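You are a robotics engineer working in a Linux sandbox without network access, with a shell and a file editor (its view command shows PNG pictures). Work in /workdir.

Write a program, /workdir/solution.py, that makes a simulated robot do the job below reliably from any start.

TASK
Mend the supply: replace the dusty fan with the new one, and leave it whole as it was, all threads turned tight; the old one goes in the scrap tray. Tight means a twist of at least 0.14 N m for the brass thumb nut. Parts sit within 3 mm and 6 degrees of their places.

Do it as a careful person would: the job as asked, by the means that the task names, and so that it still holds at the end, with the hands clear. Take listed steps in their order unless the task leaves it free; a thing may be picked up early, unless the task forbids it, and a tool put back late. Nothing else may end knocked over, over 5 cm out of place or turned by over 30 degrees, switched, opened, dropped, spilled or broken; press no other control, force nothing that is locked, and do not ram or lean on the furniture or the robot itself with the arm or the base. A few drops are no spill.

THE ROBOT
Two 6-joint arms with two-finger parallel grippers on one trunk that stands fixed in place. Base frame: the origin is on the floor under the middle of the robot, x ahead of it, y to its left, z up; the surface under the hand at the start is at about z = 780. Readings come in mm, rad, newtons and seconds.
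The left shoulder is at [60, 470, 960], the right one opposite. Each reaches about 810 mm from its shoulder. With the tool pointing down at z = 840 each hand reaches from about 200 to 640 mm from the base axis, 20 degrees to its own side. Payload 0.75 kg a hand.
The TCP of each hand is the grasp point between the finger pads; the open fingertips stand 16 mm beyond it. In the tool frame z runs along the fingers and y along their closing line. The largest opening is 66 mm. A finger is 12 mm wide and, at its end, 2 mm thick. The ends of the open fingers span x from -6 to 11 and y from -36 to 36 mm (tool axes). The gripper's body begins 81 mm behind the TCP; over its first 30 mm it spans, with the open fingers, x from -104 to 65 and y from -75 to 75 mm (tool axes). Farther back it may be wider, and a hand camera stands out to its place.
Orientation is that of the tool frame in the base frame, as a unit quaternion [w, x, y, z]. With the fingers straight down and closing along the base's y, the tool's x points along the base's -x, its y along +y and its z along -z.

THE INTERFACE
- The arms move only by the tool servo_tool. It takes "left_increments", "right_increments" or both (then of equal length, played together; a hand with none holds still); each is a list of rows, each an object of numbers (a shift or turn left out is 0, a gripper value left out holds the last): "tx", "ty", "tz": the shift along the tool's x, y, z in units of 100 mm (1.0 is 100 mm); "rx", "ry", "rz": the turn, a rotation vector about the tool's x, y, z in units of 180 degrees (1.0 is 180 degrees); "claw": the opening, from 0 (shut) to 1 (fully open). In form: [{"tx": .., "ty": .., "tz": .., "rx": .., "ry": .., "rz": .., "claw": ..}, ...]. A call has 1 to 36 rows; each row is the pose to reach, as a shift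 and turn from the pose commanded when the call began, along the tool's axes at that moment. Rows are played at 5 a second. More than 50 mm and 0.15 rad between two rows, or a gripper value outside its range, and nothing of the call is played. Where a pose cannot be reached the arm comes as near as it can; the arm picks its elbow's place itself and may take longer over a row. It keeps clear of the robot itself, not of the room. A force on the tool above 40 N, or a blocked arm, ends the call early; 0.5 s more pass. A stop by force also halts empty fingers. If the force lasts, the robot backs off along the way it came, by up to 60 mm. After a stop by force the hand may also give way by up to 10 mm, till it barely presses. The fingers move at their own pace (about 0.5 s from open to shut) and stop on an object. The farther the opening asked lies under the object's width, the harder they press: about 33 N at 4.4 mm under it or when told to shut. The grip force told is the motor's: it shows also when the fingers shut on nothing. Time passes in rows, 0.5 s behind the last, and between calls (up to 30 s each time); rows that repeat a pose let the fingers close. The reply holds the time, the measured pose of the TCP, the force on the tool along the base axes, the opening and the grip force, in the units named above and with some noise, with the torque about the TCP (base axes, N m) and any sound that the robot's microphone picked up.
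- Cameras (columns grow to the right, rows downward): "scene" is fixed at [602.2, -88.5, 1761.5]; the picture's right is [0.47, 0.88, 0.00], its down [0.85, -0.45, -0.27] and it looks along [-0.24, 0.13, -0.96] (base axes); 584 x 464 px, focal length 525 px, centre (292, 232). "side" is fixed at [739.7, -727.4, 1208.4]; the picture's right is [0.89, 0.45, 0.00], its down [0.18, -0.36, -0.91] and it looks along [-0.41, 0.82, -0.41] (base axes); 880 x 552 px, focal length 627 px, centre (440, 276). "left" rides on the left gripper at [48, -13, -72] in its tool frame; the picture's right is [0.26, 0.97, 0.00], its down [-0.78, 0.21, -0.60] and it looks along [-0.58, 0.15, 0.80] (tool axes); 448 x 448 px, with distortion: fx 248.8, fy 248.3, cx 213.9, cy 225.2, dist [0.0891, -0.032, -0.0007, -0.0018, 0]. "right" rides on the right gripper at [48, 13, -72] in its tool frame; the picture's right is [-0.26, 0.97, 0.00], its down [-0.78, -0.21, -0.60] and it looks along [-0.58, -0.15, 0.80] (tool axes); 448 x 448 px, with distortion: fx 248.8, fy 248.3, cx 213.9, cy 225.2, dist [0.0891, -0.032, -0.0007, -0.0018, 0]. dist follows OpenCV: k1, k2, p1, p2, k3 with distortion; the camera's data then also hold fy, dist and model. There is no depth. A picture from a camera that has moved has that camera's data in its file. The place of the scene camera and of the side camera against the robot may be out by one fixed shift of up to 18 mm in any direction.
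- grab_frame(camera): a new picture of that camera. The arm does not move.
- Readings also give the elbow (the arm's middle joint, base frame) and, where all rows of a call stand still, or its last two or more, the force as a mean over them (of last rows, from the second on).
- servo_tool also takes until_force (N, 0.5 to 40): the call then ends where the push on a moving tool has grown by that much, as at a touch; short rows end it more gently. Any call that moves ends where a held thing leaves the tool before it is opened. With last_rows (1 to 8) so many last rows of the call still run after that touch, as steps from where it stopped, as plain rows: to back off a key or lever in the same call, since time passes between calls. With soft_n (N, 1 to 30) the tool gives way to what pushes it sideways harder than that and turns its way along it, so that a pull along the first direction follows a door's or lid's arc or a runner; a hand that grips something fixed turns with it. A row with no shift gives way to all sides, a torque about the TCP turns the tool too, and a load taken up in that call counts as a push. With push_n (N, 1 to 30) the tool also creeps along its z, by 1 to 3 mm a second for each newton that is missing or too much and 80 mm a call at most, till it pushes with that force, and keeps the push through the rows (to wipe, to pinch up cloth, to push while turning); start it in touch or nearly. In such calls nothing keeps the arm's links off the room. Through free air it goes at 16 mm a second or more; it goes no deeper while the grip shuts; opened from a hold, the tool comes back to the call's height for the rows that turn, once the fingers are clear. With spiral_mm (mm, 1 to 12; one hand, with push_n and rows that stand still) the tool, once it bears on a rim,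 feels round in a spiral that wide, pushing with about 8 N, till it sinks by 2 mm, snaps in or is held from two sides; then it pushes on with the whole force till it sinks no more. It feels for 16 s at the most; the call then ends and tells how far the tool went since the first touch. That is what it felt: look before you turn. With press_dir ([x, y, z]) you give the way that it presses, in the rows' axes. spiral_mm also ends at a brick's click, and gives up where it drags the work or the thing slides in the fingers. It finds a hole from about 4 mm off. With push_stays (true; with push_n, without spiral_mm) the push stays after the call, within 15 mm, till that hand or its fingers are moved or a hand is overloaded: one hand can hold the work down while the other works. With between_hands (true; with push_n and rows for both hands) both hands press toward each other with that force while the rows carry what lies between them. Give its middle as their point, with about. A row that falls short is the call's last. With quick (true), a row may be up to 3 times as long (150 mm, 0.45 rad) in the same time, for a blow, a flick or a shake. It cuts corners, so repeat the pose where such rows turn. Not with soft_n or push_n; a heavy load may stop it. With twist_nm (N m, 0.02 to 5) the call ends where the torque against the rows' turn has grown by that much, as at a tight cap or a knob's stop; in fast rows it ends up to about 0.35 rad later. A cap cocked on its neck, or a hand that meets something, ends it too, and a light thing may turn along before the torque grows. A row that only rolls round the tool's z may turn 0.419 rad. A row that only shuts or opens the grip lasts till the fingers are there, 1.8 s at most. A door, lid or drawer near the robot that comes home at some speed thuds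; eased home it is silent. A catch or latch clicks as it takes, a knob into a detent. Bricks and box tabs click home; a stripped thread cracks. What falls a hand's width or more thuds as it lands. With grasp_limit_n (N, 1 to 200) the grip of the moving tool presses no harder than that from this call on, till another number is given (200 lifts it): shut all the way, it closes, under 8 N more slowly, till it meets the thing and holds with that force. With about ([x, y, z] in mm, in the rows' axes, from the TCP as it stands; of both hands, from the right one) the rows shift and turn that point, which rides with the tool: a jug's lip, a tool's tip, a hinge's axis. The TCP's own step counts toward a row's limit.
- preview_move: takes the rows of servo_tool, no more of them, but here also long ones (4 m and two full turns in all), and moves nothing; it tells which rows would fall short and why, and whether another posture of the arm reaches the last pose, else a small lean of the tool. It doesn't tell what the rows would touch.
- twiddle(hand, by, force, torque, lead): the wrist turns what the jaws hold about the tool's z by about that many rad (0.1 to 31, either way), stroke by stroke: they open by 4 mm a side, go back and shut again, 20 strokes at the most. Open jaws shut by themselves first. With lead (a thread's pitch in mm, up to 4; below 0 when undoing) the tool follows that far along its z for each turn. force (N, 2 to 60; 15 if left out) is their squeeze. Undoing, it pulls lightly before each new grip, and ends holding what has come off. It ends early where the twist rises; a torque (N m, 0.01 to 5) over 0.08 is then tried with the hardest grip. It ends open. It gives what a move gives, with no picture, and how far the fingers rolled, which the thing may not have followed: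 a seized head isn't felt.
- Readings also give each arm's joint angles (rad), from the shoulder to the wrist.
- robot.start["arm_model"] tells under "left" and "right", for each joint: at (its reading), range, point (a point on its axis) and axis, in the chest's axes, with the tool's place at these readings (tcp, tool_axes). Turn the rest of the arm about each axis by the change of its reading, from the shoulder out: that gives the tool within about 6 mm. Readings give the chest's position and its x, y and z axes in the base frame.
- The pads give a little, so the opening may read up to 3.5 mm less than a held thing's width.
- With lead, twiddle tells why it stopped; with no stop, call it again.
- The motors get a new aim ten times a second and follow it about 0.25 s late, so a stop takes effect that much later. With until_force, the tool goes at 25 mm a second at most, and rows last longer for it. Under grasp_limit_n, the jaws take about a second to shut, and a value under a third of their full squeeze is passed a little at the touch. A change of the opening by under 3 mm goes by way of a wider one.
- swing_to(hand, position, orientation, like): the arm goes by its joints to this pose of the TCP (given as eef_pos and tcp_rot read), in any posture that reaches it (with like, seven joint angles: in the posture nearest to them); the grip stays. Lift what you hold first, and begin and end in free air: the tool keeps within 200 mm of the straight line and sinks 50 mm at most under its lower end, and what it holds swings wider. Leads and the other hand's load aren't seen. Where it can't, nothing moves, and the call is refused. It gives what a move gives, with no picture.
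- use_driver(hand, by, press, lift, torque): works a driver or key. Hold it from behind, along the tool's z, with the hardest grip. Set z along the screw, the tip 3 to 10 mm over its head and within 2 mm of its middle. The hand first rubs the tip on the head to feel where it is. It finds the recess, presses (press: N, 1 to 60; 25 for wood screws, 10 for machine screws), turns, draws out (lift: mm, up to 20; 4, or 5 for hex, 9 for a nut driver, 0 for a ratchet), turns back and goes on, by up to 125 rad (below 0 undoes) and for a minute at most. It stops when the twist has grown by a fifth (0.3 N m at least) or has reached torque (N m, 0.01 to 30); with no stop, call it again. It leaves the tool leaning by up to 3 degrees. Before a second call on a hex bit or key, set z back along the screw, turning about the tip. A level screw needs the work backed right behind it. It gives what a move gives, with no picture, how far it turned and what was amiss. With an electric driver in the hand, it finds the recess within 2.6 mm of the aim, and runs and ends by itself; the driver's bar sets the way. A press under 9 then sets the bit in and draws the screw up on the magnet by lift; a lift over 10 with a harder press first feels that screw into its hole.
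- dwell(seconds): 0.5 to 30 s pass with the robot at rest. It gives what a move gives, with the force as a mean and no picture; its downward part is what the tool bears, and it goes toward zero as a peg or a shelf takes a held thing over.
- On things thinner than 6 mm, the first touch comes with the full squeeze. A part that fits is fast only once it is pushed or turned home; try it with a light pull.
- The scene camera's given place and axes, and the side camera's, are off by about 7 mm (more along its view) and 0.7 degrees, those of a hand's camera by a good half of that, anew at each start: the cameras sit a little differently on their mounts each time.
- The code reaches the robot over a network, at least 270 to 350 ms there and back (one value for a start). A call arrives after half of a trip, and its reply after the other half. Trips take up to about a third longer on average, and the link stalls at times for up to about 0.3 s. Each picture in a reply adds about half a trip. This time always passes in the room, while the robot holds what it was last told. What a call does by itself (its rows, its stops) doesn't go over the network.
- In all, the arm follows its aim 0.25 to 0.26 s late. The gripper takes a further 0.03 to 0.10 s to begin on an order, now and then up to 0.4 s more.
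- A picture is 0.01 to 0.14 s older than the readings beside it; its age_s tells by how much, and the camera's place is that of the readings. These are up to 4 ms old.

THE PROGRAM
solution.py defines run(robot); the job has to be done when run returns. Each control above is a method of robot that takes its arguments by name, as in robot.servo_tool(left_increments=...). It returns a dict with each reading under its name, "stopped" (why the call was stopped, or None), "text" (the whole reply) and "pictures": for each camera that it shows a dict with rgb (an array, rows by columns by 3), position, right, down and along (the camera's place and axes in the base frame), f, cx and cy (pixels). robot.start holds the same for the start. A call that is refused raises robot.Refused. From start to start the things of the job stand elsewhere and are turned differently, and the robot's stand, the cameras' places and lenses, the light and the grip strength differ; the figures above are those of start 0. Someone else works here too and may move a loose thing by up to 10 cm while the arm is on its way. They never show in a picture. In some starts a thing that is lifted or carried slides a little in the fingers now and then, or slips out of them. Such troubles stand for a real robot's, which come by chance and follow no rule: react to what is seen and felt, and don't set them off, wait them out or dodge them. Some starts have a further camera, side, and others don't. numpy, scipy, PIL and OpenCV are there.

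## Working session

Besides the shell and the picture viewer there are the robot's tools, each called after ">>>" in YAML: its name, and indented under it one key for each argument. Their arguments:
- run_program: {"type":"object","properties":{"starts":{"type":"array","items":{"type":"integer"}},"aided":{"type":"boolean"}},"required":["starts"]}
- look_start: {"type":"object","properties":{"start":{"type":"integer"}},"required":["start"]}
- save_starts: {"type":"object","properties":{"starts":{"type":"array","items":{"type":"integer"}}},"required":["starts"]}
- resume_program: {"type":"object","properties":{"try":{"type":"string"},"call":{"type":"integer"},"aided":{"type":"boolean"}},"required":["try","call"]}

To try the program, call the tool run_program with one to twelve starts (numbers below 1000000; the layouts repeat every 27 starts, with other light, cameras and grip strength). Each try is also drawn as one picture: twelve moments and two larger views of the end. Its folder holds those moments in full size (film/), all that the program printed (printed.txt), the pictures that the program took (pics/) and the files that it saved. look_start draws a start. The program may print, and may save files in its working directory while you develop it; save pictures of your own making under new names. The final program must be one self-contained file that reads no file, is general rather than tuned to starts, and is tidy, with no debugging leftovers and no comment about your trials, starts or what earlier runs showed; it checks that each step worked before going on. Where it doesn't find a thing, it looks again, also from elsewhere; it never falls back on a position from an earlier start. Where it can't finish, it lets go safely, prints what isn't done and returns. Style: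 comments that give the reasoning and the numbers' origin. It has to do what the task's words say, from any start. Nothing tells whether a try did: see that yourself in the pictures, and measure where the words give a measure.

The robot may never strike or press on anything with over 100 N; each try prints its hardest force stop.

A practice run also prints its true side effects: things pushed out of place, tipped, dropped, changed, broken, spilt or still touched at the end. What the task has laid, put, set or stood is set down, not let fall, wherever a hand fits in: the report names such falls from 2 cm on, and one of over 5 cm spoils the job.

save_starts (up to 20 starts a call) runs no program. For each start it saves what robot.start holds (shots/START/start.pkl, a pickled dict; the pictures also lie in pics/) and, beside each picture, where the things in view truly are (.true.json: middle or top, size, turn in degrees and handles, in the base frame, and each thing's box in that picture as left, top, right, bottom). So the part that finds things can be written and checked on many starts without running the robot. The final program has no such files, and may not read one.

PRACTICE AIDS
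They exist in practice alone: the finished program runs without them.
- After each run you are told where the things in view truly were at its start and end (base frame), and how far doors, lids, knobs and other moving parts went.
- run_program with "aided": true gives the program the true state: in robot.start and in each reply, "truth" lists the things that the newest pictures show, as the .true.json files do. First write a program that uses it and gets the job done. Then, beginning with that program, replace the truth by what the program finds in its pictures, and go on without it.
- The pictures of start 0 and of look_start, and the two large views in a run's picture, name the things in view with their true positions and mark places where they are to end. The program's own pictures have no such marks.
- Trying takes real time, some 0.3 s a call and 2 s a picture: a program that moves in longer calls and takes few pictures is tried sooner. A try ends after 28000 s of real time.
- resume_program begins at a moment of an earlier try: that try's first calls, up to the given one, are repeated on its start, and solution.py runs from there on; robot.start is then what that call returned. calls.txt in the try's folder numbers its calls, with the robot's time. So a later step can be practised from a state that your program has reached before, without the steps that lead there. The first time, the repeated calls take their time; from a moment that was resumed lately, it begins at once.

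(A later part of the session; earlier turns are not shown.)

```bash
cd /workdir && cat src/d_kin.py src/d_parts.py src/e_arm.py
```

```text
# ---------------------------------------------------------------------------------------------
# The arm's kinematics
# ---------------------------------------------------------------------------------------------

class Chain:
    """Forward and inverse kinematics of one arm, from the model that the robot gives."""

    def __init__(self, model, chest):
        self.used = [i for i, axis in enumerate(model["axis"]) if norm(axis) > 0.5]
        self.at = np.array(model["at"])[self.used]
        self.range = np.array(model["range"])[self.used]
        self.points = apply(chest, np.array(model["point"])[self.used])
        self.axes = unit(np.array(model["axis"])[self.used] @ chest[:3, :3].T)
        u, _, vt = np.linalg.svd(np.array(model["tool_axes"]).T)
        self.tool = chest @ pose(u @ vt, model["tcp"])
        self.shoulder = self.points[1]
        self.span = norm(self.points[2] - self.points[1]) + norm(self.points[4] - self.points[2])
        upper, fore = self.points[2] - self.points[1], self.points[4] - self.points[2]
        self.straight = self.at[2] - np.arccos(unit(upper) @ unit(fore))    # the elbow's reading then
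        self.hand_length = norm(self.tool[:3, 3] - self.points[4])

    def forward(self, q):
        """The tool's pose and the Jacobian (shift and turn in base axes for each joint)."""
        T, points, axes = np.eye(4), [], []
        for angle, point, axis in zip(q - self.at, self.points, self.axes):
            points.append(apply(T, point))
            axes.append(T[:3, :3] @ axis)
            R = rot(axis * angle)
            T = T @ pose(R, point - R @ point)
        T = T @ self.tool
        return T, np.hstack([np.cross(axes, T[:3, 3] - points), axes]).T

    def inverse(self, T, q):
        """The joint angles next to q that give the pose T (whatever their ranges), or None."""
        q = np.array(q, float)
        for _ in range(40):
            now, jacobian = self.forward(q)
            error = difference(T, now)
            if norm(error[:3]) < 0.005 and norm(error[3:]) < 2e-5:
                return q
            step = np.linalg.lstsq(jacobian, error, rcond=None)[0]
            q += step * min(1, 0.3 / np.abs(step).max())
        return None

    def facing(self, T):
        """Joint angles to start from for the pose T: the waist and the hand are turned towards it."""
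        def bearing(v):
            return np.arctan2(v[1], v[0])
        q = self.at.copy()
        turn = wrap(bearing(self.wrist(T) - self.shoulder) - bearing(self.wrist(self.tool) - self.shoulder))
        q[0] += turn * self.axes[0, 2]
        q[5] += wrap(yaw_of(T) - yaw_of(self.tool) - turn) * self.axes[5, 2]
        return q

    def wrist(self, T):
        return T[:3, 3] - self.hand_length * T[:3, 2]

    def slack(self, T):
        """By how many mm the arm could still stretch with the tool at T."""
        return self.span - norm(self.wrist(T) - self.shoulder)


def difference(A, B):
    """From pose B to pose A: the shift and the rotation vector, in the axes that they are given in."""
    return np.concatenate([A[:3, 3] - B[:3, 3], rotvec(A[:3, :3] @ B[:3, :3].T)])


def moved(T, d):
    """The pose that lies by the difference d from T."""
    return pose(rot(d[3:]) @ T[:3, :3], T[:3, 3] + d[:3])


class Kind:
    """A kind of loose thing.  Its origin is the middle of its underside."""

    def __init__(self, name, half, height, edges, symmetry, pads=None):
        self.name, self.half, self.height, self.symmetry = name, np.broadcast_to(half, 2), height, symmetry
        self.edges_from = edges
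        self.pads = pads        # how far over its underside the middle of the finger pads goes
        self.round = symmetry == 0
        self.opening = 32.0 if self.round else FULL_GAP

    def solid(self, margin):
        if self.round:
            return drum((0, 0, 0), self.half[0] + margin, -margin, self.height + margin)
        x, y = self.half + margin
        return box(-x, x, -y, y, -margin, self.height + margin)

    def refined(self, view, T, hidden, sigma, prior):
        fit = fit_edges(view, self.edges_from(inv(T)[:3, 3]), T, sigma, hidden, (6, 4, 3, 2, 1.5), prior)
        marks = fit.marks()
        fit.score = (np.mean(marks) + min(marks)) / 2 if marks and fit.count >= 20 else 0.0
        return fit

    def fits(self, view, guess, hidden, doubt, sigma, turn):
        """Fits near the guess: first from the guess itself, then from a search within doubt (mm)
        and turn (degrees) of it.  sigma is as for fit_edges."""
        yield self.refined(view, guess, hidden, sigma, guess)
        edges = self.edges_from(inv(guess)[:3, 3])
        turns = [0] if self.round else np.radians(np.linspace(-turn, turn, 1 + 2 * int(np.ceil(turn / 5))))
        poses = [guess @ flat(0, 0, rise * sigma[2], angle) for angle in turns for rise in (-1, 0, 1)]
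        chart = Chart(view, guess @ shift(0, 0, self.height), doubt + 1.8 * self.half[0] + 10, hidden)
        found = [self.refined(view, T, hidden, sigma, T) for T in chart.search(edges, poses, doubt, 5)]
        yield from sorted(found, key=lambda fit: -fit.score)


def label_print(view, T):
    """The print on the hub of a fan at T in the camera's frame: 4 cells to the mm, without shadows."""
    x, y = np.meshgrid(*[np.linspace(-10.5, 10.5, 85)] * 2)
    light = np.log(view.sample(view.project(apply(T, np.stack([x, y, 0 * x + FAN_HEIGHT - 0.5], -1)))).mean(2) + 0.02)
    ink = cv2.morphologyEx(light, cv2.MORPH_BLACKHAT, np.ones((11, 11))) * (np.hypot(x, y) < 8.3)
    return ink - cv2.GaussianBlur(ink, (0, 0), 4)


def likeness(label, other):
    """The correlation of two prints at the best shift within 1 mm."""
    return float(cv2.matchTemplate(label, other[4:-4, 4:-4], cv2.TM_CCOEFF_NORMED).max())


NUT = Kind("thumb nut", NUT_RADIUS, NUT_HEIGHT, nut_edges, 0, pads=8.5)
HELD_NUT = Kind("thumb nut", NUT_RADIUS, NUT_HEIGHT, lambda eye: nut_edges(eye, True), 0)
GUARD = Kind("guard", HALF, GUARD_HEIGHT, guard_edges, 4, pads=7.0)
OLD_FAN = Kind("dusty fan", HALF, FAN_HEIGHT, lambda eye: fan_edges(eye, ANY), 4, pads=10.0)
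NEW_FAN = Kind("new fan", HALF, FAN_HEIGHT, lambda eye: fan_edges(eye, BLUER), 4, pads=10.0)
TRAY = Kind("scrap tray", TRAY_HALF, TRAY_HEIGHT, tray_edges, 2)

# ---------------------------------------------------------------------------------------------
# One arm: moving it, and knowing where its tool truly is
# ---------------------------------------------------------------------------------------------

class Trouble(Exception):
    """A step did not work, and the job cannot go on as planned."""


class Slipped(Trouble):
    """What a hand held has left its jaws."""

    def __init__(self, arm):
        super().__init__(f"the {arm.held.kind.name} slipped out of the {arm.side} hand")
        self.arm = arm


DOWN = pose(np.diag([-1.0, 1.0, -1.0]))     # the tool over a level frame, fingers down
TIP = 15.2
TICK = 2 * np.pi / 4096
MOST_ROLL = 3.03
# How far the aim must lead each joint (rad) before it turns, downwards and upwards in its angle.
LEAD = np.array([[-2.5, -37, -8, -3, -5, -3], [2.5, -7, 1, 3, 2, 3]]) / 1000
LEAD_ROOM = np.array([6, 28, 0, 16, 12, 10]) / 1000
LEAST_SLACK = 12.0


class Arm:
    def __init__(self, robot, side, latest):
        self.robot, self.side, self.latest = robot, side, latest
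        chest = pose(np.array(latest["chest axes"]).T, latest["chest position"])
        self.chain = Chain(latest["arm_model"][side], chest)
        self.aim = self.read
        self.lead = LEAD.copy()
        self.sag, self.tilt = 0.0, np.zeros(3)  # from the read pose to the true one, in the waist's axes
        self.mount = inv(nominal_mount(side))   # the tool in the camera's frame
        self.mount_share = 0.0                  # how much of the fingers' outline speaks for that
        self.held, self.hold = None, None       # the part in the jaws, and its pose in the tool's frame

    def reading(self, name):
        return np.array(self.latest[f"{self.side}_{name}"], float)

    @property
    def read(self):
        w, x, y, z = self.reading("tcp_rot")
        return pose(Rotation.from_quat([x, y, z, w]).as_matrix(), self.reading("eef_pos"))

    @property
    def joints(self):
        return self.reading("joint angles")[self.chain.used]

    @property
    def gap(self):
        return float(self.reading("finger_gap"))

    def waist(self, T):
        way = T[:3, 3] - self.chain.shoulder
        return rot((0, 0, np.arctan2(way[1], way[0])))

    def error(self, T):
        """From the read pose to the true one, near T.  It comes from the joints, so it turns with the waist."""
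        return np.concatenate([(0, 0, self.sag), self.waist(T) @ self.tilt])

    @property
    def tool(self):
        return moved(self.read, self.error(self.read))

    @property
    def camera(self):
        return self.tool @ inv(self.mount)

    def as_read(self, T):
        return moved(T, -self.error(T))

    def call(self, control, **arguments):
        try:
            reply = getattr(self.robot, control)(**arguments)
        except self.robot.Refused as refusal:
            raise Trouble(f"{control} was refused: {refusal}") from None
        self.latest.update(reply)
        return reply

    def play(self, aims, gap=None, **options):
        """Plays the poses as rows.  Gives why they did not all run, or None."""
        poses = []
        for aim in aims:
            before = poses[-1] if poses else self.aim
            step = small(inv(before) @ aim)
            rolls = norm(step[:5]) < 1e-3
            count = int(max(norm(step[:3]) / 49, norm(step[3:]) / (0.415 if rolls else 0.148))) + 1
            poses += [before @ from_small(step * k / count) for k in range(1, count + 1)]
        for first in range(0, len(poses), 36):
            batch = poses[first:first + 36]
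            claw = {} if gap is None else {"claw": gap / FULL_GAP}
            steps = [small(inv(self.aim) @ aim) / np.repeat([100, np.pi], 3) for aim in batch]
            rows = [dict(zip(("tx", "ty", "tz", "rx", "ry", "rz"), step.tolist()), **claw) for step in steps]
            reply = self.call("servo_tool", **{f"{self.side}_increments": rows}, **options)
            stop = reply["stopped"] or ("out of reach" if "out of reach" in reply["text"] else None)
            self.aim = self.read if stop else batch[-1]
            if self.held and self.gap < 2 * self.held.kind.half[0] - 6:
                raise Slipped(self)
            if stop:
                return stop
        return None

    @property
    def roll_sign(self):
        return float(np.sign(self.chain.axes[5] @ self.chain.tool[:3, 2]))

    @property
    def aims(self):
        """The angles that the joints are told to take."""
        aims = self.chain.inverse(self.aim, self.joints)
        return self.joints if aims is None else aims

    def pose_for(self, aims):
        aims = np.clip(aims, self.chain.range[:, 0] + 0.004, self.chain.range[:, 1] - 0.004)
        aims[2] = max(aims[2], self.chain.straight + 0.05)
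        return self.chain.forward(aims)[0]

    def with_shoulder(self, lead):
        """The present aim, but with the shoulder's leading its angle by so much (rad)."""
        aims = self.aims
        aims[1] = self.joints[1] + lead
        return self.pose_for(aims)

    @property
    def resting(self):
        """An aim under which the arm stays where it is."""
        return self.with_shoulder(self.lead[:, 1].mean())

    def bearing(self, extra=0.0):
        """An aim under which the tool just begins to sink; each extra mrad presses with some 1.5 N."""
        return self.with_shoulder(self.lead[1, 1] + extra)

    def follow(self, path, gap=None, free=True):
        """Runs through joint angles, each aim leading its joint in the way that it has to turn.

        The shoulder goes on creeping while its aim leads, so its lead is taken back at the end.
        A move through free air shows how good the leads were."""
        start = q = self.joints
        leads, ways, rows = self.aims - q, np.zeros(6), []
        moving = np.ptp([q] + path, axis=0) > TICK / 2
        for angles in path:
            ways = np.where(moving & (np.abs(angles - q) > 1e-5), np.sign(angles - q), ways)
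            leads = np.select([ways < 0, ways > 0], self.lead, leads)
            q = angles
            rows.append(self.pose_for(q + leads))
        leads[1] = self.lead[:, 1].mean()
        stop = self.play(rows + rows[-1:] * 2 + [self.pose_for(q + leads)], gap)
        if free and not stop:
            self.learn(ways, q - self.joints, stuck=np.abs(self.joints - start) < TICK / 2)
        return stop

    def learn(self, ways, short, stuck):
        """Changes the leads of the joints that turned these ways and ended short by so much."""
        # The elbow's miss moves the tool as half of it at the shoulder and half at the wrist would.
        short[[1, 4]] += short[2] / 2
        short = np.where(stuck, ways * np.maximum(1.5 * np.abs(short), 3 * TICK), short)
        short = np.clip(short, -0.02, 0.02) * np.abs(ways)
        self.lead += short * np.where([ways < 0, ways > 0], 0.55, [0.2, 0.45, 0, 0.3, 0.2, 0.2])
        self.lead = np.clip(self.lead, LEAD - LEAD_ROOM, LEAD + LEAD_ROOM)

    def leaned(self, T):
        """The true pose T, leaning about its TCP no more than it takes to bring it within reach."""
        for _ in range(5):
            short = LEAST_SLACK - self.chain.slack(self.as_read(T))
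            if short > 0:
                axis = np.cross(T[:3, 2], unit(self.chain.wrist(T) - self.chain.shoulder))
                T = pose(rot(axis / (axis @ axis) * short / self.chain.hand_length) @ T[:3, :3], T[:3, 3])
        return T

    def way(self, goal, step):
        """Joint angles that lead to a pose in steps of at most so many mm, easing in and out.

        The wrist goes in a straight line, which stays within reach if both ends do, and the hand
        rolls whichever way keeps its last joint within range."""
        q = self.joints
        start, wrist = self.chain.forward(q)[0], self.chain.wrist
        swing = np.cross(start[:3, 2], goal[:3, 2])
        swing = unit(swing) * np.arctan2(norm(swing), start[:3, 2] @ goal[:3, 2])
        travel = max(norm(goal[:3, 3] - start[:3, 3]), norm(wrist(goal) - wrist(start)))
        roll = rotvec((rot(swing) @ start[:3, :3]).T @ goal[:3, :3])[2]
        count = int(np.ceil(1.25 * max(travel / step, norm(swing) / 0.1, min(abs(roll), 0.8) / 0.12, 0.1)))
        parts = np.arange(1, count + 1) / count
        parts -= 0.25 * np.sin(2 * np.pi * parts) / (2 * np.pi)
        path = []
        for t in parts:
            R = rot(swing * t) @ start[:3, :3]
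            point = wrist(start) + t * (wrist(goal) - wrist(start)) + self.chain.hand_length * R[:, 2]
            q = self.chain.inverse(pose(R, point), q)
            if q is None:
                raise Trouble(f"the {self.side} hand cannot reach {goal[:3, 3].round()}")
            path.append(q)
        roll = np.clip(wrap(q[5] + self.roll_sign * roll), -MOST_ROLL, MOST_ROLL) - q[5]
        # Rows that only roll may be three times as fast, so most of a long roll comes first.
        ahead = np.sign(roll) * max(abs(roll) - 0.1 * count, 0)
        ahead = ahead if abs(ahead) > 0.5 else 0.0
        ahead = np.clip(self.joints[5] + ahead, -MOST_ROLL, MOST_ROLL) - self.joints[5] if ahead else 0.0
        return ahead, [q + np.eye(6)[5] * (ahead + t * (roll - ahead)) for q, t in zip(path, parts)]

    def move(self, goal, gap=None, step=35, free=True):
        """To a true pose, as near as the soft joints get at one go (2 to 3 mm)."""
        target = self.as_read(self.leaned(goal))
        ahead, path = self.way(target, step)
        stop = None
        if ahead:
            stop = self.play(self.roll_rows(self.resting, ahead * self.roll_sign), gap)
            path = self.way(target, step)[1]
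        stop = stop or self.follow(path, gap, free)
        if stop and free:
            raise Trouble(f"the {self.side} hand was stopped: {stop}")

    def raise_by(self, height, step, free=True):
        self.move(shift(0, 0, height) @ self.tool, step=step, free=free)

    def tap(self, down):
        """Lowers (or lifts) the tool by a few mm with the shoulder alone; gives how far it went."""
        change, before = np.zeros(6), self.read[2, 3]
        change[1] = -down / self.chain.forward(self.joints)[1][2, 1]
        self.follow([self.joints + change], free=False)
        return before - self.read[2, 3]

    def correct(self, d, height):
        """Moves the tool by a few mm, with as few joints as will do.

        Every joint that turns stops up to 1 mm off at the tool.  The waist and the wrist's pitch
        are the finest, and the shoulder alone moves the tool almost straight up or down; the price
        is a third of a degree of tilt for each mm along the arm."""
        jacobian = self.chain.forward(self.joints)[1]
        joints = [0, 4, 5] + ([1] if abs(d[2]) > height else [])
        rows = [0, 1, 5] + ([2] if abs(d[2]) > height else [])
        change = np.zeros(6)
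        change[joints] = np.linalg.solve(jacobian[np.ix_(rows, joints)], d[rows])
        self.follow([self.joints + change])

    def roll_rows(self, start, angle):
        count = int(np.ceil(abs(angle) / 0.41))
        return [start @ flat(0, 0, 0, angle * k / count) for k in range(1, count + 1)]

    @property
    def roll(self):
        """The last joint's angle; it grows as a nut is screwed in."""
        return self.joints[5] * self.roll_sign

    def roll_to(self, roll, start, gap):
        """Sets the jaws at the aim start, and then turns the last joint alone."""
        rows = self.roll_rows(start, roll - self.roll)
        stop = self.play([start] * 2 + rows + rows[-1:], gap)
        if stop:
            raise Trouble(f"the {self.side} hand was stopped: {stop}")

    def twist(self, angle, step, torque):
        """Rolls by an angle in steps, or till the twist has grown by the torque; gives whether it has."""
        start = self.bearing()
        self.play([start] * 3, 0)
        rows = [start @ flat(0, 0, 0, turn) for turn in np.linspace(0, angle, int(angle / step) + 2)]
        return self.play(rows[1:], twist_nm=torque) is not None

    def touch_down(self, depth):
        """Taps downwards by so many mm, or till two taps in a row find the way blocked; gives how
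        many mm were left.  A tap under 4 mm may not get the shoulder going; one of 7 mm presses
        with 20 N at the most."""
        lowest, blocked = self.read[2, 3] - depth, 0
        while self.read[2, 3] > lowest + 1 and blocked < 2:
            blocked = blocked + 1 if self.tap(np.clip(self.read[2, 3] - lowest, 5, 7)) < 1.2 else 0
        return self.read[2, 3] - lowest

    def set_gap(self, gap):
        self.play([self.resting] * 3, gap)

    def grip(self, part, place):
        """Shuts the jaws on a part that lies at this place.  They centre it and square it up."""
        hold = inv(self.tool) @ (self.in_line(place) if part.kind.round else place)
        self.set_gap(0)
        if abs(self.gap - 2 * part.kind.half[0] + 1) > 4:
            self.set_gap(part.kind.opening)
            raise Trouble(f"the {self.side} hand missed the {part.kind.name}")
        across = hold[:3, np.abs(hold[1, :2]).argmax()]
        middle = apply(hold, (0, 0, part.kind.pads)) * [1, 0, 1]
        R = rot(np.cross(across, [0, np.sign(across[1]), 0])) @ hold[:3, :3]
        self.held, self.hold = part, pose(R, middle) @ shift(0, 0, -part.kind.pads)

    def let_go(self, gap):
        self.held = None
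        self.set_gap(gap)

    def in_line(self, T):
        """The level pose at T's position that is turned as the hand is."""
        return flat(*T[:3, 3], np.arctan2(-self.tool[0, 1], self.tool[1, 1]))

    def swing(self, T):
        """To a pose by the robot's own joint move, after which the aim is known exactly."""
        x, y, z, w = Rotation.from_matrix(T[:3, :3]).as_quat()
        like = np.zeros(7)
        like[self.chain.used] = self.chain.inverse(T, self.chain.facing(T))
        self.call("swing_to", hand=self.side, position=T[:3, 3].tolist(), orientation=[w, x, y, z],
                  like=like.tolist())
        self.aim = T

    def picture(self):
        view = View(self.robot.grab_frame(camera=self.side)["pictures"][self.side])
        if self.mount_share < 0.97 and self.gap > FULL_GAP - 3:
            self.calibrate(view)
        return view

    def calibrate(self, view):
        """Finds the tool in the camera's frame from the outline of the open fingers."""
        edges, nominal = finger_edges(self.gap), inv(nominal_mount(self.side))
        depths = [shift(0, 0, depth) @ nominal for depth in range(-12, 13, 3)]
        found = Chart(view, shift(*nominal[:3, 3]), 100).search(edges, depths, 10, 5)
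        for rough in [self.mount] + found:
            fit = fit_edges(view, edges, rough, (5, 5, 5, 0.3, 0.3, 0.3), reaches=(10, 6, 3, 2, 1.5), prior=nominal)
            share = fit.count / len(edges.points)
            if share > max(self.mount_share, 0.8):
                self.mount, self.mount_share = fit.T, share

    def fingers(self):
        return [apply(self.mount, solid) for solid in finger_solids(self.gap)]

    def in_front(self):
        """What hides the things beyond the hand from its camera."""
        held = [apply(self.mount @ self.hold, self.held.kind.solid(1.5))] if self.held else []
        return self.fingers() + held

    def sees(self, T, height):
        """The place of a level thing at a known height that is seen at T in the camera's frame.

        That it is level and how high it lies tell how far the arm's readings are off."""
        levelling = self.waist(self.read).T @ np.cross((self.camera @ T)[:3, 2], [0, 0, 1])
        self.tilt = rotvec(rot(levelling) @ rot(self.tilt))
        self.sag += height - (self.camera @ T)[2, 3]
        seen = self.camera @ T
        return flat(*seen[:3, 3], yaw_of(seen))
```

```bash
cd /workdir && cat src/f_lid.py src/g_scene.py src/h_bench.py
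```

```text
# ---------------------------------------------------------------------------------------------
# The supply in a hand camera's picture
# ---------------------------------------------------------------------------------------------

SURE = 0.9


def slot_pattern(view, T, hidden):
    """How well the picture's light and dark match the eight slots (a correlation), if they show.

    The edges alone fit nearly as well one slot further on; the plain lid at both ends tells."""
    x, y = np.meshgrid(np.arange(-72, -8, 3), np.arange(-24, 25, 8))
    pixels = view.project(apply(T, np.stack([x, y, 0 * x], -1))).reshape(-1, 2)
    light = ((x % 6 != 0) | (x < -66) | (x > -24)).ravel()
    seen = view.inside(pixels) & (view.sample(pixels, hidden.astype(np.float32)) < 0.01)
    if min(np.sum(seen & light), np.sum(seen & ~light)) < 4:
        return None
    return float(np.corrcoef(view.sample(pixels)[seen].sum(1) + 1e-6 * light[seen], light[seen])[0, 1])


class Supply:
    """The supply's lid and what is mounted on it at present."""

    def __init__(self, place):
        self.place = place          # the lid's middle in the base frame
        self.home = None            # where it belongs
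        self.parts = [OLD_FAN, GUARD]
        self.nuts = {0: NUT_SEATED, 1: NUT_SEATED}      # for each stud that has one, its height over the lid

    @property
    def height(self):
        return sum(part.height for part in self.parts)

    def seen_at(self, place):
        """The work shifts the supply a few mm at a time.  A jump is someone else's doing, and stands."""
        if self.home is not None and norm((place - self.place)[:3, 3]) > 35:
            self.home = place @ inv(self.place) @ self.home
        self.place = place

    def at(self, point, z, yaw=0.0):
        """The tool's pose, fingers down, over a point of the lid."""
        return self.place @ flat(point[0], point[1], z, yaw) @ DOWN

    def edges_in(self, view, T, in_front):
        """The edges that can be seen with the lid at T, and the mask of what hides the lid."""
        upright = [drum(stud, NUT_RADIUS + 1, 26, 46) if i in self.nuts else drum(stud, 3, self.height, STUD_HEIGHT)
                   for i, stud in enumerate(STUDS)]
        above = in_front + [apply(T, solid) for solid in upright]
        seat, top, stack = shift(*SEAT), OPENING, []
        if self.parts:
            seat = shift(SEAT[0], 0, self.height - self.parts[-1].height)
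            top = self.parts[-1].edges_from(inv(T @ seat)[:3, 3])
            top, stack = top.where(top.points[:, 2] > 0), [apply(T, box(-1, 51, -26, 26, 0, self.height + 1))]
        hidden, top = view.mask(above + stack), top.visible(view, T @ seat, view.mask(above))
        lid = LID.visible(view, T, hidden)
        return lid.joined(top, seat, "top") if len(top.points) >= 20 else lid, hidden

    def refined(self, view, T, in_front):
        """The fit next to T.  The slots alone leave the tilt open, so it is held till the ends are found."""
        for tilt, reaches in ((0.3, (6, 4, 3)), (2, (3, 2, 1.5))):
            edges, hidden = self.edges_in(view, T, in_front)
            fit = fit_edges(view, edges, T, (20, 20, 20, tilt, tilt, 5), reaches=reaches)
            T = fit.T
        pattern = slot_pattern(view, T, hidden)
        marks = fit.marks() + ([] if pattern is None else [pattern])
        fit.score = float(np.mean(marks)) if len(marks) >= 3 and fit.count >= 60 else 0.0
        return fit

    def fit(self, view, guess, in_front, doubt):
        """The lid in the camera's frame; doubt (mm) is how far it is likely to lie from the guess."""
        best = None
        for reach in (0, doubt, 2 * doubt + 20):
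            for T in self.searched(view, guess, in_front, reach) if reach else [guess]:
                fit = self.refined(view, T, in_front)
                best = fit if best is None or fit.score > best.score else best
                if best.score >= SURE:
                    return best
            neighbours = [self.refined(view, best.T @ shift(x, 0, 0), in_front) for x in (-6, 6)]
            best = max([best] + neighbours, key=lambda fit: fit.score)
            if best.score >= SURE:
                break
        return best

    def searched(self, view, guess, in_front, reach):
        """The best places within reach (mm) of the guess, in turn by the lid and by its top part."""
        edges = self.edges_in(view, guess, in_front)[0]
        turns = np.radians(np.arange(-1, 1.1, 0.25 if reach > 15 else 0.5) * (12 if reach > 15 else 5))
        rises = np.arange(-1, 1.1, 0.25) * min(reach, 20)
        poses = [guess @ shift(*SEAT) @ flat(0, 0, rise, turn) @ shift(*-SEAT) for turn in turns for rise in rises]
        lists = []
        for part, height in ((edges.group != "top", 0), (edges.group == "top", self.height)):
            if part.sum() > 30:
                chart = Chart(view, guess @ shift(0, 0, height), 100 + reach, view.mask(in_front))
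                lists.append(chart.search(edges.where(part), poses, reach, 4))
        return [T for rank in zip(*lists) for T in rank]

# ---------------------------------------------------------------------------------------------
# The overview from the scene camera: good to about 25 mm, enough to aim a hand camera
# ---------------------------------------------------------------------------------------------

CELL = 2.5
MAP_X, MAP_Y = np.meshgrid(np.arange(150, 850, CELL), np.arange(-600, 600, CELL))


def table_map(view, height):
    """The picture redrawn on the level plane at this height over the table; black where it ends."""
    pixels = view.project(apply(inv(view.given), np.stack([MAP_X, MAP_Y, 0 * MAP_X + TABLE_Z + height], -1)))
    return view.sample(pixels), view.inside(pixels)


def within(x, y, half_x, half_y):
    return (np.abs(x) < half_x) & (np.abs(y) < half_y)


def supply_pattern(x, y):
    """In blue light the grey lid is bright, its slots less so, the wood dim and the fan dark."""
    return np.select([within(x - SEAT[0], y, 26, 26), within(x + 45, y, 22, 28), within(x, y, *LID_HALF)],
                     [0.25, 0.75, 1.0], 0.45)


def fan_pattern(x, y):
    return within(x, y, HALF, HALF) * np.where(np.hypot(x, y) > 21, 1.0, 0.5)


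def tray_pattern(x, y):
    return within(x, y, *TRAY_HALF) * 1.0


def best_match(image, pattern, half, period, least):
    """Where a pattern shows most strongly with a correlation of at least this much, or None."""
    count = int(half / CELL)
    x, y = np.meshgrid(*[np.arange(-count, count + 1) * CELL] * 2)
    best = (0, None)
    for yaw in np.radians(np.arange(0, period, 4)):
        c, s = np.cos(yaw), np.sin(yaw)
        template = cv2.GaussianBlur(pattern(c * x + s * y, c * y - s * x).astype(np.float32), (0, 0), 0.7)
        likeness = cv2.matchTemplate(image, template, cv2.TM_CCOEFF_NORMED)
        strength = cv2.matchTemplate(image, template, cv2.TM_CCOEFF) * (likeness > least) * likeness ** 4
        row, column = np.array(np.unravel_index(strength.argmax(), strength.shape)) + count
        if strength.max() > best[0]:
            best = (strength.max(), flat(MAP_X[row, column], MAP_Y[row, column], TABLE_Z, yaw))
    return best[1]


def shades(rgb):
    """Colours without their brightness, so that shadows do not count."""
    return rgb / (rgb.sum(-1, keepdims=True) + 0.05)


def supply_in_scene(view):
    place = best_match(table_map(view, LID_HEIGHT)[0][..., 2].copy(), supply_pattern, 90, 360, 0.55)
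    return None if place is None else place @ shift(0, 0, LID_HEIGHT)


def new_fan_in_scene(view):
    shade = shades(table_map(view, FAN_HEIGHT)[0])
    return best_match(shade[..., 2] - shade[..., 0], fan_pattern, 40, 90, 0.6)


def tray_in_scene(view):
    shade = shades(table_map(view, 20)[0])
    return best_match(shade[..., 0] - shade[..., 1], tray_pattern, 90, 180, 0.6)


def bare_table(view):
    """For each cell of the map, the distance (mm) to anything that is not bare table.

    The floor has nearly the wood's colour, but not its grain."""
    rgb, seen = table_map(view, 0)
    light = np.log(rgb.sum(2) + 0.05)
    grain = np.abs(cv2.GaussianBlur(light, (0, 0), 0.7) - cv2.GaussianBlur(light, (0, 0), 2))
    grain = cv2.medianBlur(np.clip(grain * 2000, 0, 255).astype(np.uint8), 11)
    shade = cv2.GaussianBlur(shades(rgb), (0, 0), 1.5)
    middle = seen & within(MAP_X - 500, MAP_Y, 130, 280)
    brown = seen & (np.linalg.norm(shade - np.median(shade[middle], 0), axis=2) < 0.06)
    wood = (brown & (grain > 0.4 * np.median(grain[middle & brown]))).astype(np.uint8)
    wood = cv2.morphologyEx(cv2.medianBlur(wood, 7), cv2.MORPH_OPEN, np.ones((19, 19)))
    top = cv2.fillConvexPoly(np.zeros_like(wood), cv2.convexHull(cv2.findNonZero(wood)), 1)
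    bare = cv2.medianBlur(top * brown, 5)
    return cv2.distanceTransform(np.pad(bare, 1), cv2.DIST_L2, 5)[1:-1, 1:-1] * CELL

# ---------------------------------------------------------------------------------------------
# What lies where, and how a part can be taken from one place to another
# ---------------------------------------------------------------------------------------------

PADS = np.array([1.0, 0.0, 10.0])
QUARTERS = np.arange(4) * np.pi / 2
ACROSS = QUARTERS[1::2]     # the jaws close along the lid's length


def grasp(kind, yaw, lean=0.0):
    """The tool's pose in a part's frame.  Leaning about the closing line keeps the pads flat on it."""
    return flat(0, 0, kind.pads, yaw) @ DOWN @ pose(rot((0, np.radians(lean), 0))) @ shift(*-PADS)


def lattice(xs, ys, zs):
    return np.stack(np.meshgrid(xs, ys, zs), -1).reshape(-1, 3).astype(float)


def hand_points(side, gap):
    """Points on the gripper's body and camera and, if a gap is given, on the fingers."""
    rail = lattice(np.linspace(-30, 30, 5), np.linspace(-75, 75, 9), [-74, -111])
    housing = lattice(np.linspace(-104, -45, 4), [-25, 0, 25], [-86, -111])
    points = [rail, housing, apply(nominal_mount(side), lattice([-12, 12], [-12, 12], [2, -20]))]
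    for solid in finger_solids(gap) if gap else ():
        points += [solid[:8:2] + t * (solid[8::2] - solid[:8:2]) for t in np.linspace(0, 1.2, 7)]
    return np.vstack(points)


def roll_at(arm, T):
    """The angle of the arm's last joint with the tool at T."""
    q = arm.chain.inverse(arm.as_read(arm.leaned(T)), arm.chain.facing(T))
    return np.inf if q is None else wrap(q[5])


Route = collections.namedtuple("Route", "arm grasp goal cost")


class Part:
    def __init__(self, kind, place=None):
        self.kind = kind
        self.place = place      # where it was last seen lying; None while it is mounted or held


class Bench:
    def __init__(self, supply, tray, new_fan, bare):
        self.supply, self.tray, self.new_fan = Supply(supply), Part(TRAY, tray), Part(NEW_FAN, new_fan)
        self.old_fan, self.guard, self.nuts = Part(OLD_FAN), Part(GUARD), [Part(NUT), Part(NUT)]
        self.bare = bare
        self.offset = np.zeros(3)       # from the scene camera's places to the hand camera's

    def loose(self, but=()):
        return [part for part in [self.tray, self.new_fan, self.old_fan, self.guard] + self.nuts
                if part.place is not None and part not in but]

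    def keep_off(self, place):
        x, y = place[:2, 3] - self.offset[:2]
        self.bare = np.minimum(self.bare, np.hypot(MAP_X - x, MAP_Y - y) - 30)

    def in_tray(self, part):
        if part.place is None:
            return False
        x, y, z = (inv(self.tray.place) @ part.place)[:3, 3]
        return within(x, y, *(TRAY.half - 20)) and z < 15

    def room(self, points, but=()):
        """The least distance from some points to the things on the table."""
        lid, nuts = self.supply.place, self.supply.nuts
        boxes = [(lid, LID_HALF, 0), (lid @ shift(*SEAT), HALF, self.supply.height)]
        boxes += [(lid @ shift(*stud), *((NUT_RADIUS, 45) if i in nuts else (4, STUD_HEIGHT)))
                  for i, stud in enumerate(STUDS)]
        boxes += [(part.place, part.kind.half, part.kind.height) for part in self.loose(but)]
        least = np.inf
        for place, half, top in boxes:
            local = apply(inv(place), points)
            outside = np.maximum(np.column_stack([np.abs(local[:, :2]) - half, local[:, 2] - top]), 0)
            least = np.minimum(least, np.linalg.norm(outside, axis=1))
        return least

    def clearance(self, arm, T, part, on_table=True):
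        """The room (mm) round the hand at T; 0 if it cannot stand there or cannot rise from there."""
        if (min(arm.chain.slack(arm.as_read(shift(0, 0, z) @ T)) for z in (0, 30)) < LEAST_SLACK + 6
                or abs(roll_at(arm, T)) > MOST_ROLL - 0.2):
            return 0
        body = apply(T, hand_points(arm.side, None))
        points = apply(T, hand_points(arm.side, part.kind.opening)) if on_table else body
        return min(body[:, 2].min() - TABLE_Z - 6, self.room(points, [part]).min())

    def takes(self, part, place, arms, most_lean, quarters=QUARTERS):
        """The ways to take a part that lies at this place; a degree of lean costs 1."""
        for arm, lean, yaw in itertools.product(arms, np.arange(-most_lean, most_lean + 1, 4), quarters):
            G = grasp(part.kind, yaw, lean)
            room = self.clearance(arm, place @ G, part)
            if room > 3:
                roll, slack = roll_at(arm, place @ G), arm.chain.slack(arm.as_read(place @ G))
                yield Route(arm, G, None, abs(lean) + (abs(roll) + abs(roll - arm.joints[5])) / 2
                            + 3 * max(14 - room, 0) + 0.5 * max(32 - slack, 0))

    def cheapest(self, part, takes, goals, costs, on_table=True, accept=lambda goal: True):
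        """Of the ways to take a part and the goals for it, the pair that costs least; or None."""
        order, options = np.argsort(costs), []
        for arm, G, _, cost in takes:
            wrists = goals[order, :3, :3] @ arm.chain.wrist(G) + goals[order, :3, 3] + (0, 0, 30)
            near = np.linalg.norm(wrists - arm.chain.shoulder, axis=1) < arm.chain.span - 2 * LEAST_SLACK
            options += [Route(arm, G, goals[i], cost + costs[i]) for i in order[near][:200]]
        for route in sorted(options, key=lambda route: route.cost)[:1500]:
            if self.clearance(route.arm, route.goal @ route.grasp, part, on_table) > 9 and accept(route.goal):
                return route
        return None

    def onto_table(self, part, source, takes, taker, quarters=QUARTERS):
        """A route to a free place where the arm called taker can take the part again, or else as
        far towards that arm as may be."""
        free = self.bare[::4, ::4] > part.kind.half[0] + 20
        points = np.column_stack([MAP_X[::4, ::4][free], MAP_Y[::4, ::4][free], np.full(free.sum(), TABLE_Z)])
        points += self.offset
        room = np.minimum(self.room(points, [part]), self.bare[::4, ::4][free] + 10) - part.kind.half[0]
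        points, room = points[room > 28], room[room > 28]
        wrists = points + (0, 0, taker.chain.hand_length + 60)
        slack = taker.chain.span - np.linalg.norm(wrists - taker.chain.shoulder, axis=1)
        costs = (0.7 * np.maximum(45 - slack, 0) + 20 * (slack < 20) + 0.5 * np.maximum(slack - 250, 0)
                 + 0.3 * np.maximum(55 - room, 0) + 0.03 * np.linalg.norm(points - source[:3, 3], axis=1))
        if part not in (self.old_fan, self.new_fan):
            # Nuts and guard keep out of the fans' way: the strip that both arms reach, and the
            # room for a leaning hand.
            costs += 0.1 * np.maximum(130 - np.abs(points[:, 1]), 0)
            for other in self.loose([self.guard] + self.nuts):
                costs += 0.1 * np.maximum(170 - np.linalg.norm(points - other.place[:3, 3], axis=1), 0)
        turns = np.radians([0, 45, -45, 90, -90, 135, -135, 180])
        goals = np.repeat([[flat(0, 0, 0, yaw_of(source) + turn) for turn in turns]], len(points), 0)
        goals[..., :3, 3] = points[:, None]
        costs = costs[:, None] + np.abs(turns)

        def accept(goal):
            far = taker.chain.slack(goal @ shift(0, 0, 60) @ DOWN) < 20
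            return any(take.cost < (45 if far else 5) for take in self.takes(part, goal, [taker], 32 * far, quarters))
        arguments = (part, list(takes), goals.reshape(-1, 4, 4), costs.ravel())
        return self.cheapest(*arguments, accept=accept) or self.cheapest(*arguments)

    def into_tray(self, takes):
        """A route for the old fan; it lies square in the tray's middle if that can be reached."""
        places = list(itertools.product([0, 10, -10], [0, 6, -6], np.radians(np.arange(0, 360, 22.5))))
        goals = np.array([self.tray.place @ flat(x, y, TRAY_FLOOR, turn) for x, y, turn in places])
        costs = np.array([0.6 * np.hypot(x, y) + 3 * abs(wrap(turn, np.pi / 2)) for x, y, turn in places])
        return self.cheapest(self.old_fan, takes, goals, costs, on_table=False)

    def onto_supply(self, part, takes, point):
        """A route on to the studs, or None.  A nut can go on in any turn, the others in one only."""
        goal = self.supply.place @ shift(point[0], point[1], STUD_HEIGHT)
        routes = [take._replace(goal=goal) for take in takes if part.kind.round
                  or (take.arm.chain.slack(take.arm.as_read(goal @ take.grasp)) > 0
                      and abs(roll_at(take.arm, goal @ take.grasp)) < MOST_ROLL - 0.2)]
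        return min(routes, key=lambda route: route.cost, default=None)
```

```bash
cd /workdir && cat src/i_hands.py
```

```text
# ---------------------------------------------------------------------------------------------
# Finding things, taking them and setting them down
# ---------------------------------------------------------------------------------------------

TRAVEL = TABLE_Z + 140      # a carried part then passes 25 mm over the nuts


def backed_off(T, distance):
    return T @ shift(0, 0, -distance)


class Hands:
    def __init__(self, robot):
        self.robot, latest = robot, dict(robot.start)
        self.arms = [Arm(robot, side, latest) for side in ("left", "right")]
        self.bench = self.supply = None
        self.label = None       # the old fan's print, as it lay on the supply

    # --- moving about

    @staticmethod
    def rest_pose(arm):
        return flat(320, 0.95 * arm.chain.shoulder[1], 1010, 0) @ DOWN

    @staticmethod
    def rise(arm):
        if arm.tool[2, 3] < TRAVEL - 8:
            arm.raise_by(TRAVEL - arm.tool[2, 3], step=15)

    def park(self, arm):
        if norm(difference(self.rest_pose(arm), arm.tool)[:2]) > 40:
            self.rise(arm)
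            arm.move(self.rest_pose(arm))

    def travel(self, arm, goal, gap=None):
        """Up, across and down to a pose, with the other arm out of the way."""
        self.park(self.arms[arm is self.arms[0]])
        self.rise(arm)
        arm.move(shift(0, 0, max(TRAVEL - goal[2, 3], 0)) @ goal, gap)
        if goal[2, 3] < TRAVEL - 3:
            arm.move(goal, step=18)

    @staticmethod
    def align(arm, look, goal, side, height, turn=3.0, tries=10):
        """Looks and corrects till the tool, or the part in it, is at goal() within these mm and
        degrees.  The bounds widen with each try, up to twice as much."""
        for attempt in range(tries + 1):
            look()
            carried = arm.hold if arm.held else np.eye(4)
            target = arm.leaned(goal() @ inv(carried))
            d = difference(target @ carried, arm.tool @ carried)
            miss = max(norm(d[:2]) / side, abs(d[2]) / height, np.degrees(abs(d[5])) / turn)
            if norm(d[:3]) > 7 or np.degrees(norm(d[3:5])) > 2.5 + 0.5 * attempt:
                arm.move(target, step=8)
            elif miss < 1 + (attempt / tries) ** 2:
                return
            else:
                arm.correct(0.85 * d, 0.7 * height)
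        raise Trouble(f"the {arm.side} hand does not settle in its place")

    # --- looking

    def scene(self):
        for arm in self.arms:
            self.park(arm)
        return View(self.robot.grab_frame(camera="scene")["pictures"]["scene"])

    def see_supply(self, arm, doubt=8):
        """Takes the supply's place from a new picture, and gives that picture."""
        for _ in range(2):
            view = arm.picture()
            fit = self.supply.fit(view, inv(arm.camera) @ self.supply.place, arm.in_front(), doubt)
            if fit.score >= 0.74:
                self.supply.seen_at(arm.sees(fit.T @ shift(*SEAT), TABLE_Z + LID_HEIGHT) @ shift(*-SEAT))
                return view
        raise Trouble("the supply is not to be seen")

    def visit_supply(self, arm, gap=None):
        """Looks at the supply from above: from one side, from the other, and after a new overview."""
        for attempt in range(4):
            views = sorted((self.supply.at((12, 0), 92 + 10 * attempt, yaw) for yaw in ACROSS),
                           key=lambda T: abs(roll_at(arm, T)))
            self.travel(arm, views[attempt % 2], gap)
            try:
                return self.see_supply(arm, 45)
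            except Trouble:
                place = supply_in_scene(self.scene()) if attempt == 1 else None
                if place is not None:
                    self.supply.seen_at(shift(*self.bench.offset) @ place)
        raise Trouble("the supply is not to be found")

    def fit_part(self, arm, view, part, place, doubt, turn=15):
        """A part near this place, in the camera's frame; None if the picture does not show it."""
        sigma = (30, 30, 4, 2, 2, 0.01) if part.kind.round else (30, 30, 6, 2, 2, 10)
        others = [other.place[:3, 3] for other in self.bench.loose([part, self.bench.tray])]
        for fit in part.kind.fits(view, inv(arm.camera) @ place, view.mask(arm.in_front()), doubt, sigma, turn):
            seen = arm.camera @ fit.T
            if (fit.score >= 0.72 and abs(seen[2, 3] - place[2, 3]) < 16 and tilt_of(seen) < 9
                    and (part.kind is TRAY or all(norm(seen[:3, 3] - other) > 18 for other in others))):
                return fit.T @ self.right_way_round(view, fit.T) if part.kind is NEW_FAN else fit.T
        return None

    def right_way_round(self, view, T):
        """The quarter turn that makes the new fan's label read as the old one's did.  The seat has
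        contacts on one side, so the fan has to go on that way round."""
        turns = [flat(0, 0, 0, yaw) for yaw in QUARTERS]
        marks = [likeness(label_print(view, T @ turn), self.label) for turn in turns]
        second, best = np.sort(marks)[-2:]
        return turns[np.argmax(marks)] if best > second + 0.15 else np.eye(4)

    def see_part(self, arm, part, doubts=(8, 30)):
        """Takes a lying part's place from a new picture."""
        view = arm.picture()
        for doubt in doubts:
            T = self.fit_part(arm, view, part, part.place, doubt, 15 if doubt < 60 else 180 / max(part.kind.symmetry, 1))
            if T is not None:
                part.place = arm.sees(T, part.place[2, 3])
                return view
        raise Trouble(f"the {part.kind.name} is not to be seen")

    def find(self, arm, part, hover):
        """Looks for a part from a pose over its last place, and then from elsewhere."""
        self.travel(arm, hover, None if arm.held else FULL_GAP)
        try:
            return self.see_part(arm, part, (45, 125))
        except Trouble:
            pass
        finder = {NEW_FAN: new_fan_in_scene, TRAY: tray_in_scene}.get(part.kind)
        place = finder(self.scene()) if finder else None
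        if place is not None:
            part.place = shift(*self.bench.offset) @ place
        middle = part.place
        for far, bearing in [(0, 0)] + [(far, yaw) for far in (70, 150) for yaw in QUARTERS]:
            near = flat(*middle[:3, 3], bearing) @ shift(far, 0, 0)
            part.place = flat(*near[:3, 3], yaw_of(middle))
            looker = arm if arm.held else max(self.arms, key=lambda a: a.chain.slack(near @ DOWN) + 60 * (a is arm))
            above = flat(*near[:2, 3], TRAVEL + 25, bearing) @ DOWN
            if looker.chain.slack(above) > -130:
                self.travel(looker, above, None if looker.held else FULL_GAP)
                try:
                    return self.see_part(looker, part, (100,))
                except Trouble:
                    pass
        part.place = middle
        raise Trouble(f"the {part.kind.name} is not to be found")

    @staticmethod
    def see_held(arm, view):
        """Measures how the part sits in the jaws; gives whether it shows.  The pads leave it free
        to slide along them and to pivot about their closing line."""
        kind = HELD_NUT if arm.held.kind.round else arm.held.kind
        sigma = (3, 0.5, 1.5, 0.7, 3, 0.01) if kind.round else (3, 3, 3, 3, 3, 2)
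        hidden, best = view.mask(arm.fingers()), None
        for pivot, z, x in itertools.product(np.radians([0, 10, -10]), (0, 4, -4), (0, 4, -4, 8, -8)):
            slid = shift(x, 0, z) @ shift(*PADS) @ pose(rot((0, pivot, 0))) @ shift(*-PADS)
            guess = arm.mount @ slid @ arm.hold
            fit = kind.refined(view, guess, hidden, sigma, guess)
            # Another pose has to fit clearly better to be believed.
            best = fit if best is None or fit.score > best.score + 0.05 else best
            if best.score >= 0.8:
                break
        if best.score >= 0.65:
            arm.hold = inv(arm.mount) @ best.T
        return best.score >= 0.65

    # --- carrying

    def fetch(self, part, plan):
        """Takes a lying part by the route that plan() gives once the part has been seen."""
        route = plan()
        for attempt in range(3):
            arm = route.arm if route else max(self.arms, key=lambda a: a.chain.slack(part.place @ DOWN))
            G = route.grasp if route else grasp(part.kind, 0)
            self.find(arm, part, backed_off(part.place @ G, 115))
            route = plan()
            if route and route.arm is arm:
                break
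        if not route:
            raise Trouble(f"no hand can get at the {part.kind.name}")
        arm, G = route.arm, route.grasp
        self.travel(arm, backed_off(part.place @ G, 65), FULL_GAP)
        self.see_part(arm, part, (20, 125))
        route = plan()
        if not route or route.arm is not arm:
            raise Trouble(f"the {part.kind.name} lies otherwise than it seemed")
        G = route.grasp
        if norm(difference(backed_off(part.place @ G, 65), arm.tool) / [20, 20, 20, 0.3, 0.3, 0.3]) > 1:
            self.travel(arm, backed_off(part.place @ G, 65))
            self.see_part(arm, part)
        self.close_in(arm, part, lambda: part.place, G, lambda: self.see_part(arm, part))
        arm.raise_by(45, step=8)
        part.place = None
        return route

    def close_in(self, arm, part, place, G, look):
        """Lowers the open jaws round a part in two stages, and grips it."""
        for distance, step in ((28, 12), (4, 7)):
            arm.move(backed_off(place() @ G, distance), part.kind.opening, step)
            look() if distance > 10 else None
        self.align(arm, look, lambda: place() @ G, 1.2 if part.kind.round else 1.8, 1.5)
        arm.grip(part, place())

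    def set_down(self, arm, goal, gap):
        """Lowers the held part on to a level place till it is borne, and lets go of it."""
        part = arm.held
        self.travel(arm, shift(0, 0, 45) @ goal @ inv(arm.hold))
        self.see_held(arm, arm.picture())
        arm.move(shift(0, 0, 7) @ goal @ inv(arm.hold), step=6, free=False)
        # The readings' error in height differs by up to 4 mm from place to place.
        blocked = arm.touch_down((arm.tool @ arm.hold - goal)[2, 3] + 4) > 4 + 8
        if blocked:
            self.bench.keep_off(goal)
            raise Trouble(f"the place for the {part.kind.name} is not free")
        lying = arm.tool @ arm.hold
        part.place = flat(*lying[:2, 3], goal[2, 3], yaw_of(lying))
        arm.let_go(gap)
        arm.raise_by(40, step=10)
        self.see_part(arm, part)

    def lay_aside(self, arm, taker, quarters=QUARTERS):
        part = arm.held
        route = self.bench.onto_table(part, arm.tool @ arm.hold, [Route(arm, inv(arm.hold), None, 0)], taker, quarters)
        if route is None:
            raise Trouble(f"there is no free place for the {part.kind.name}")
        self.set_down(arm, route.goal, part.kind.opening)
```

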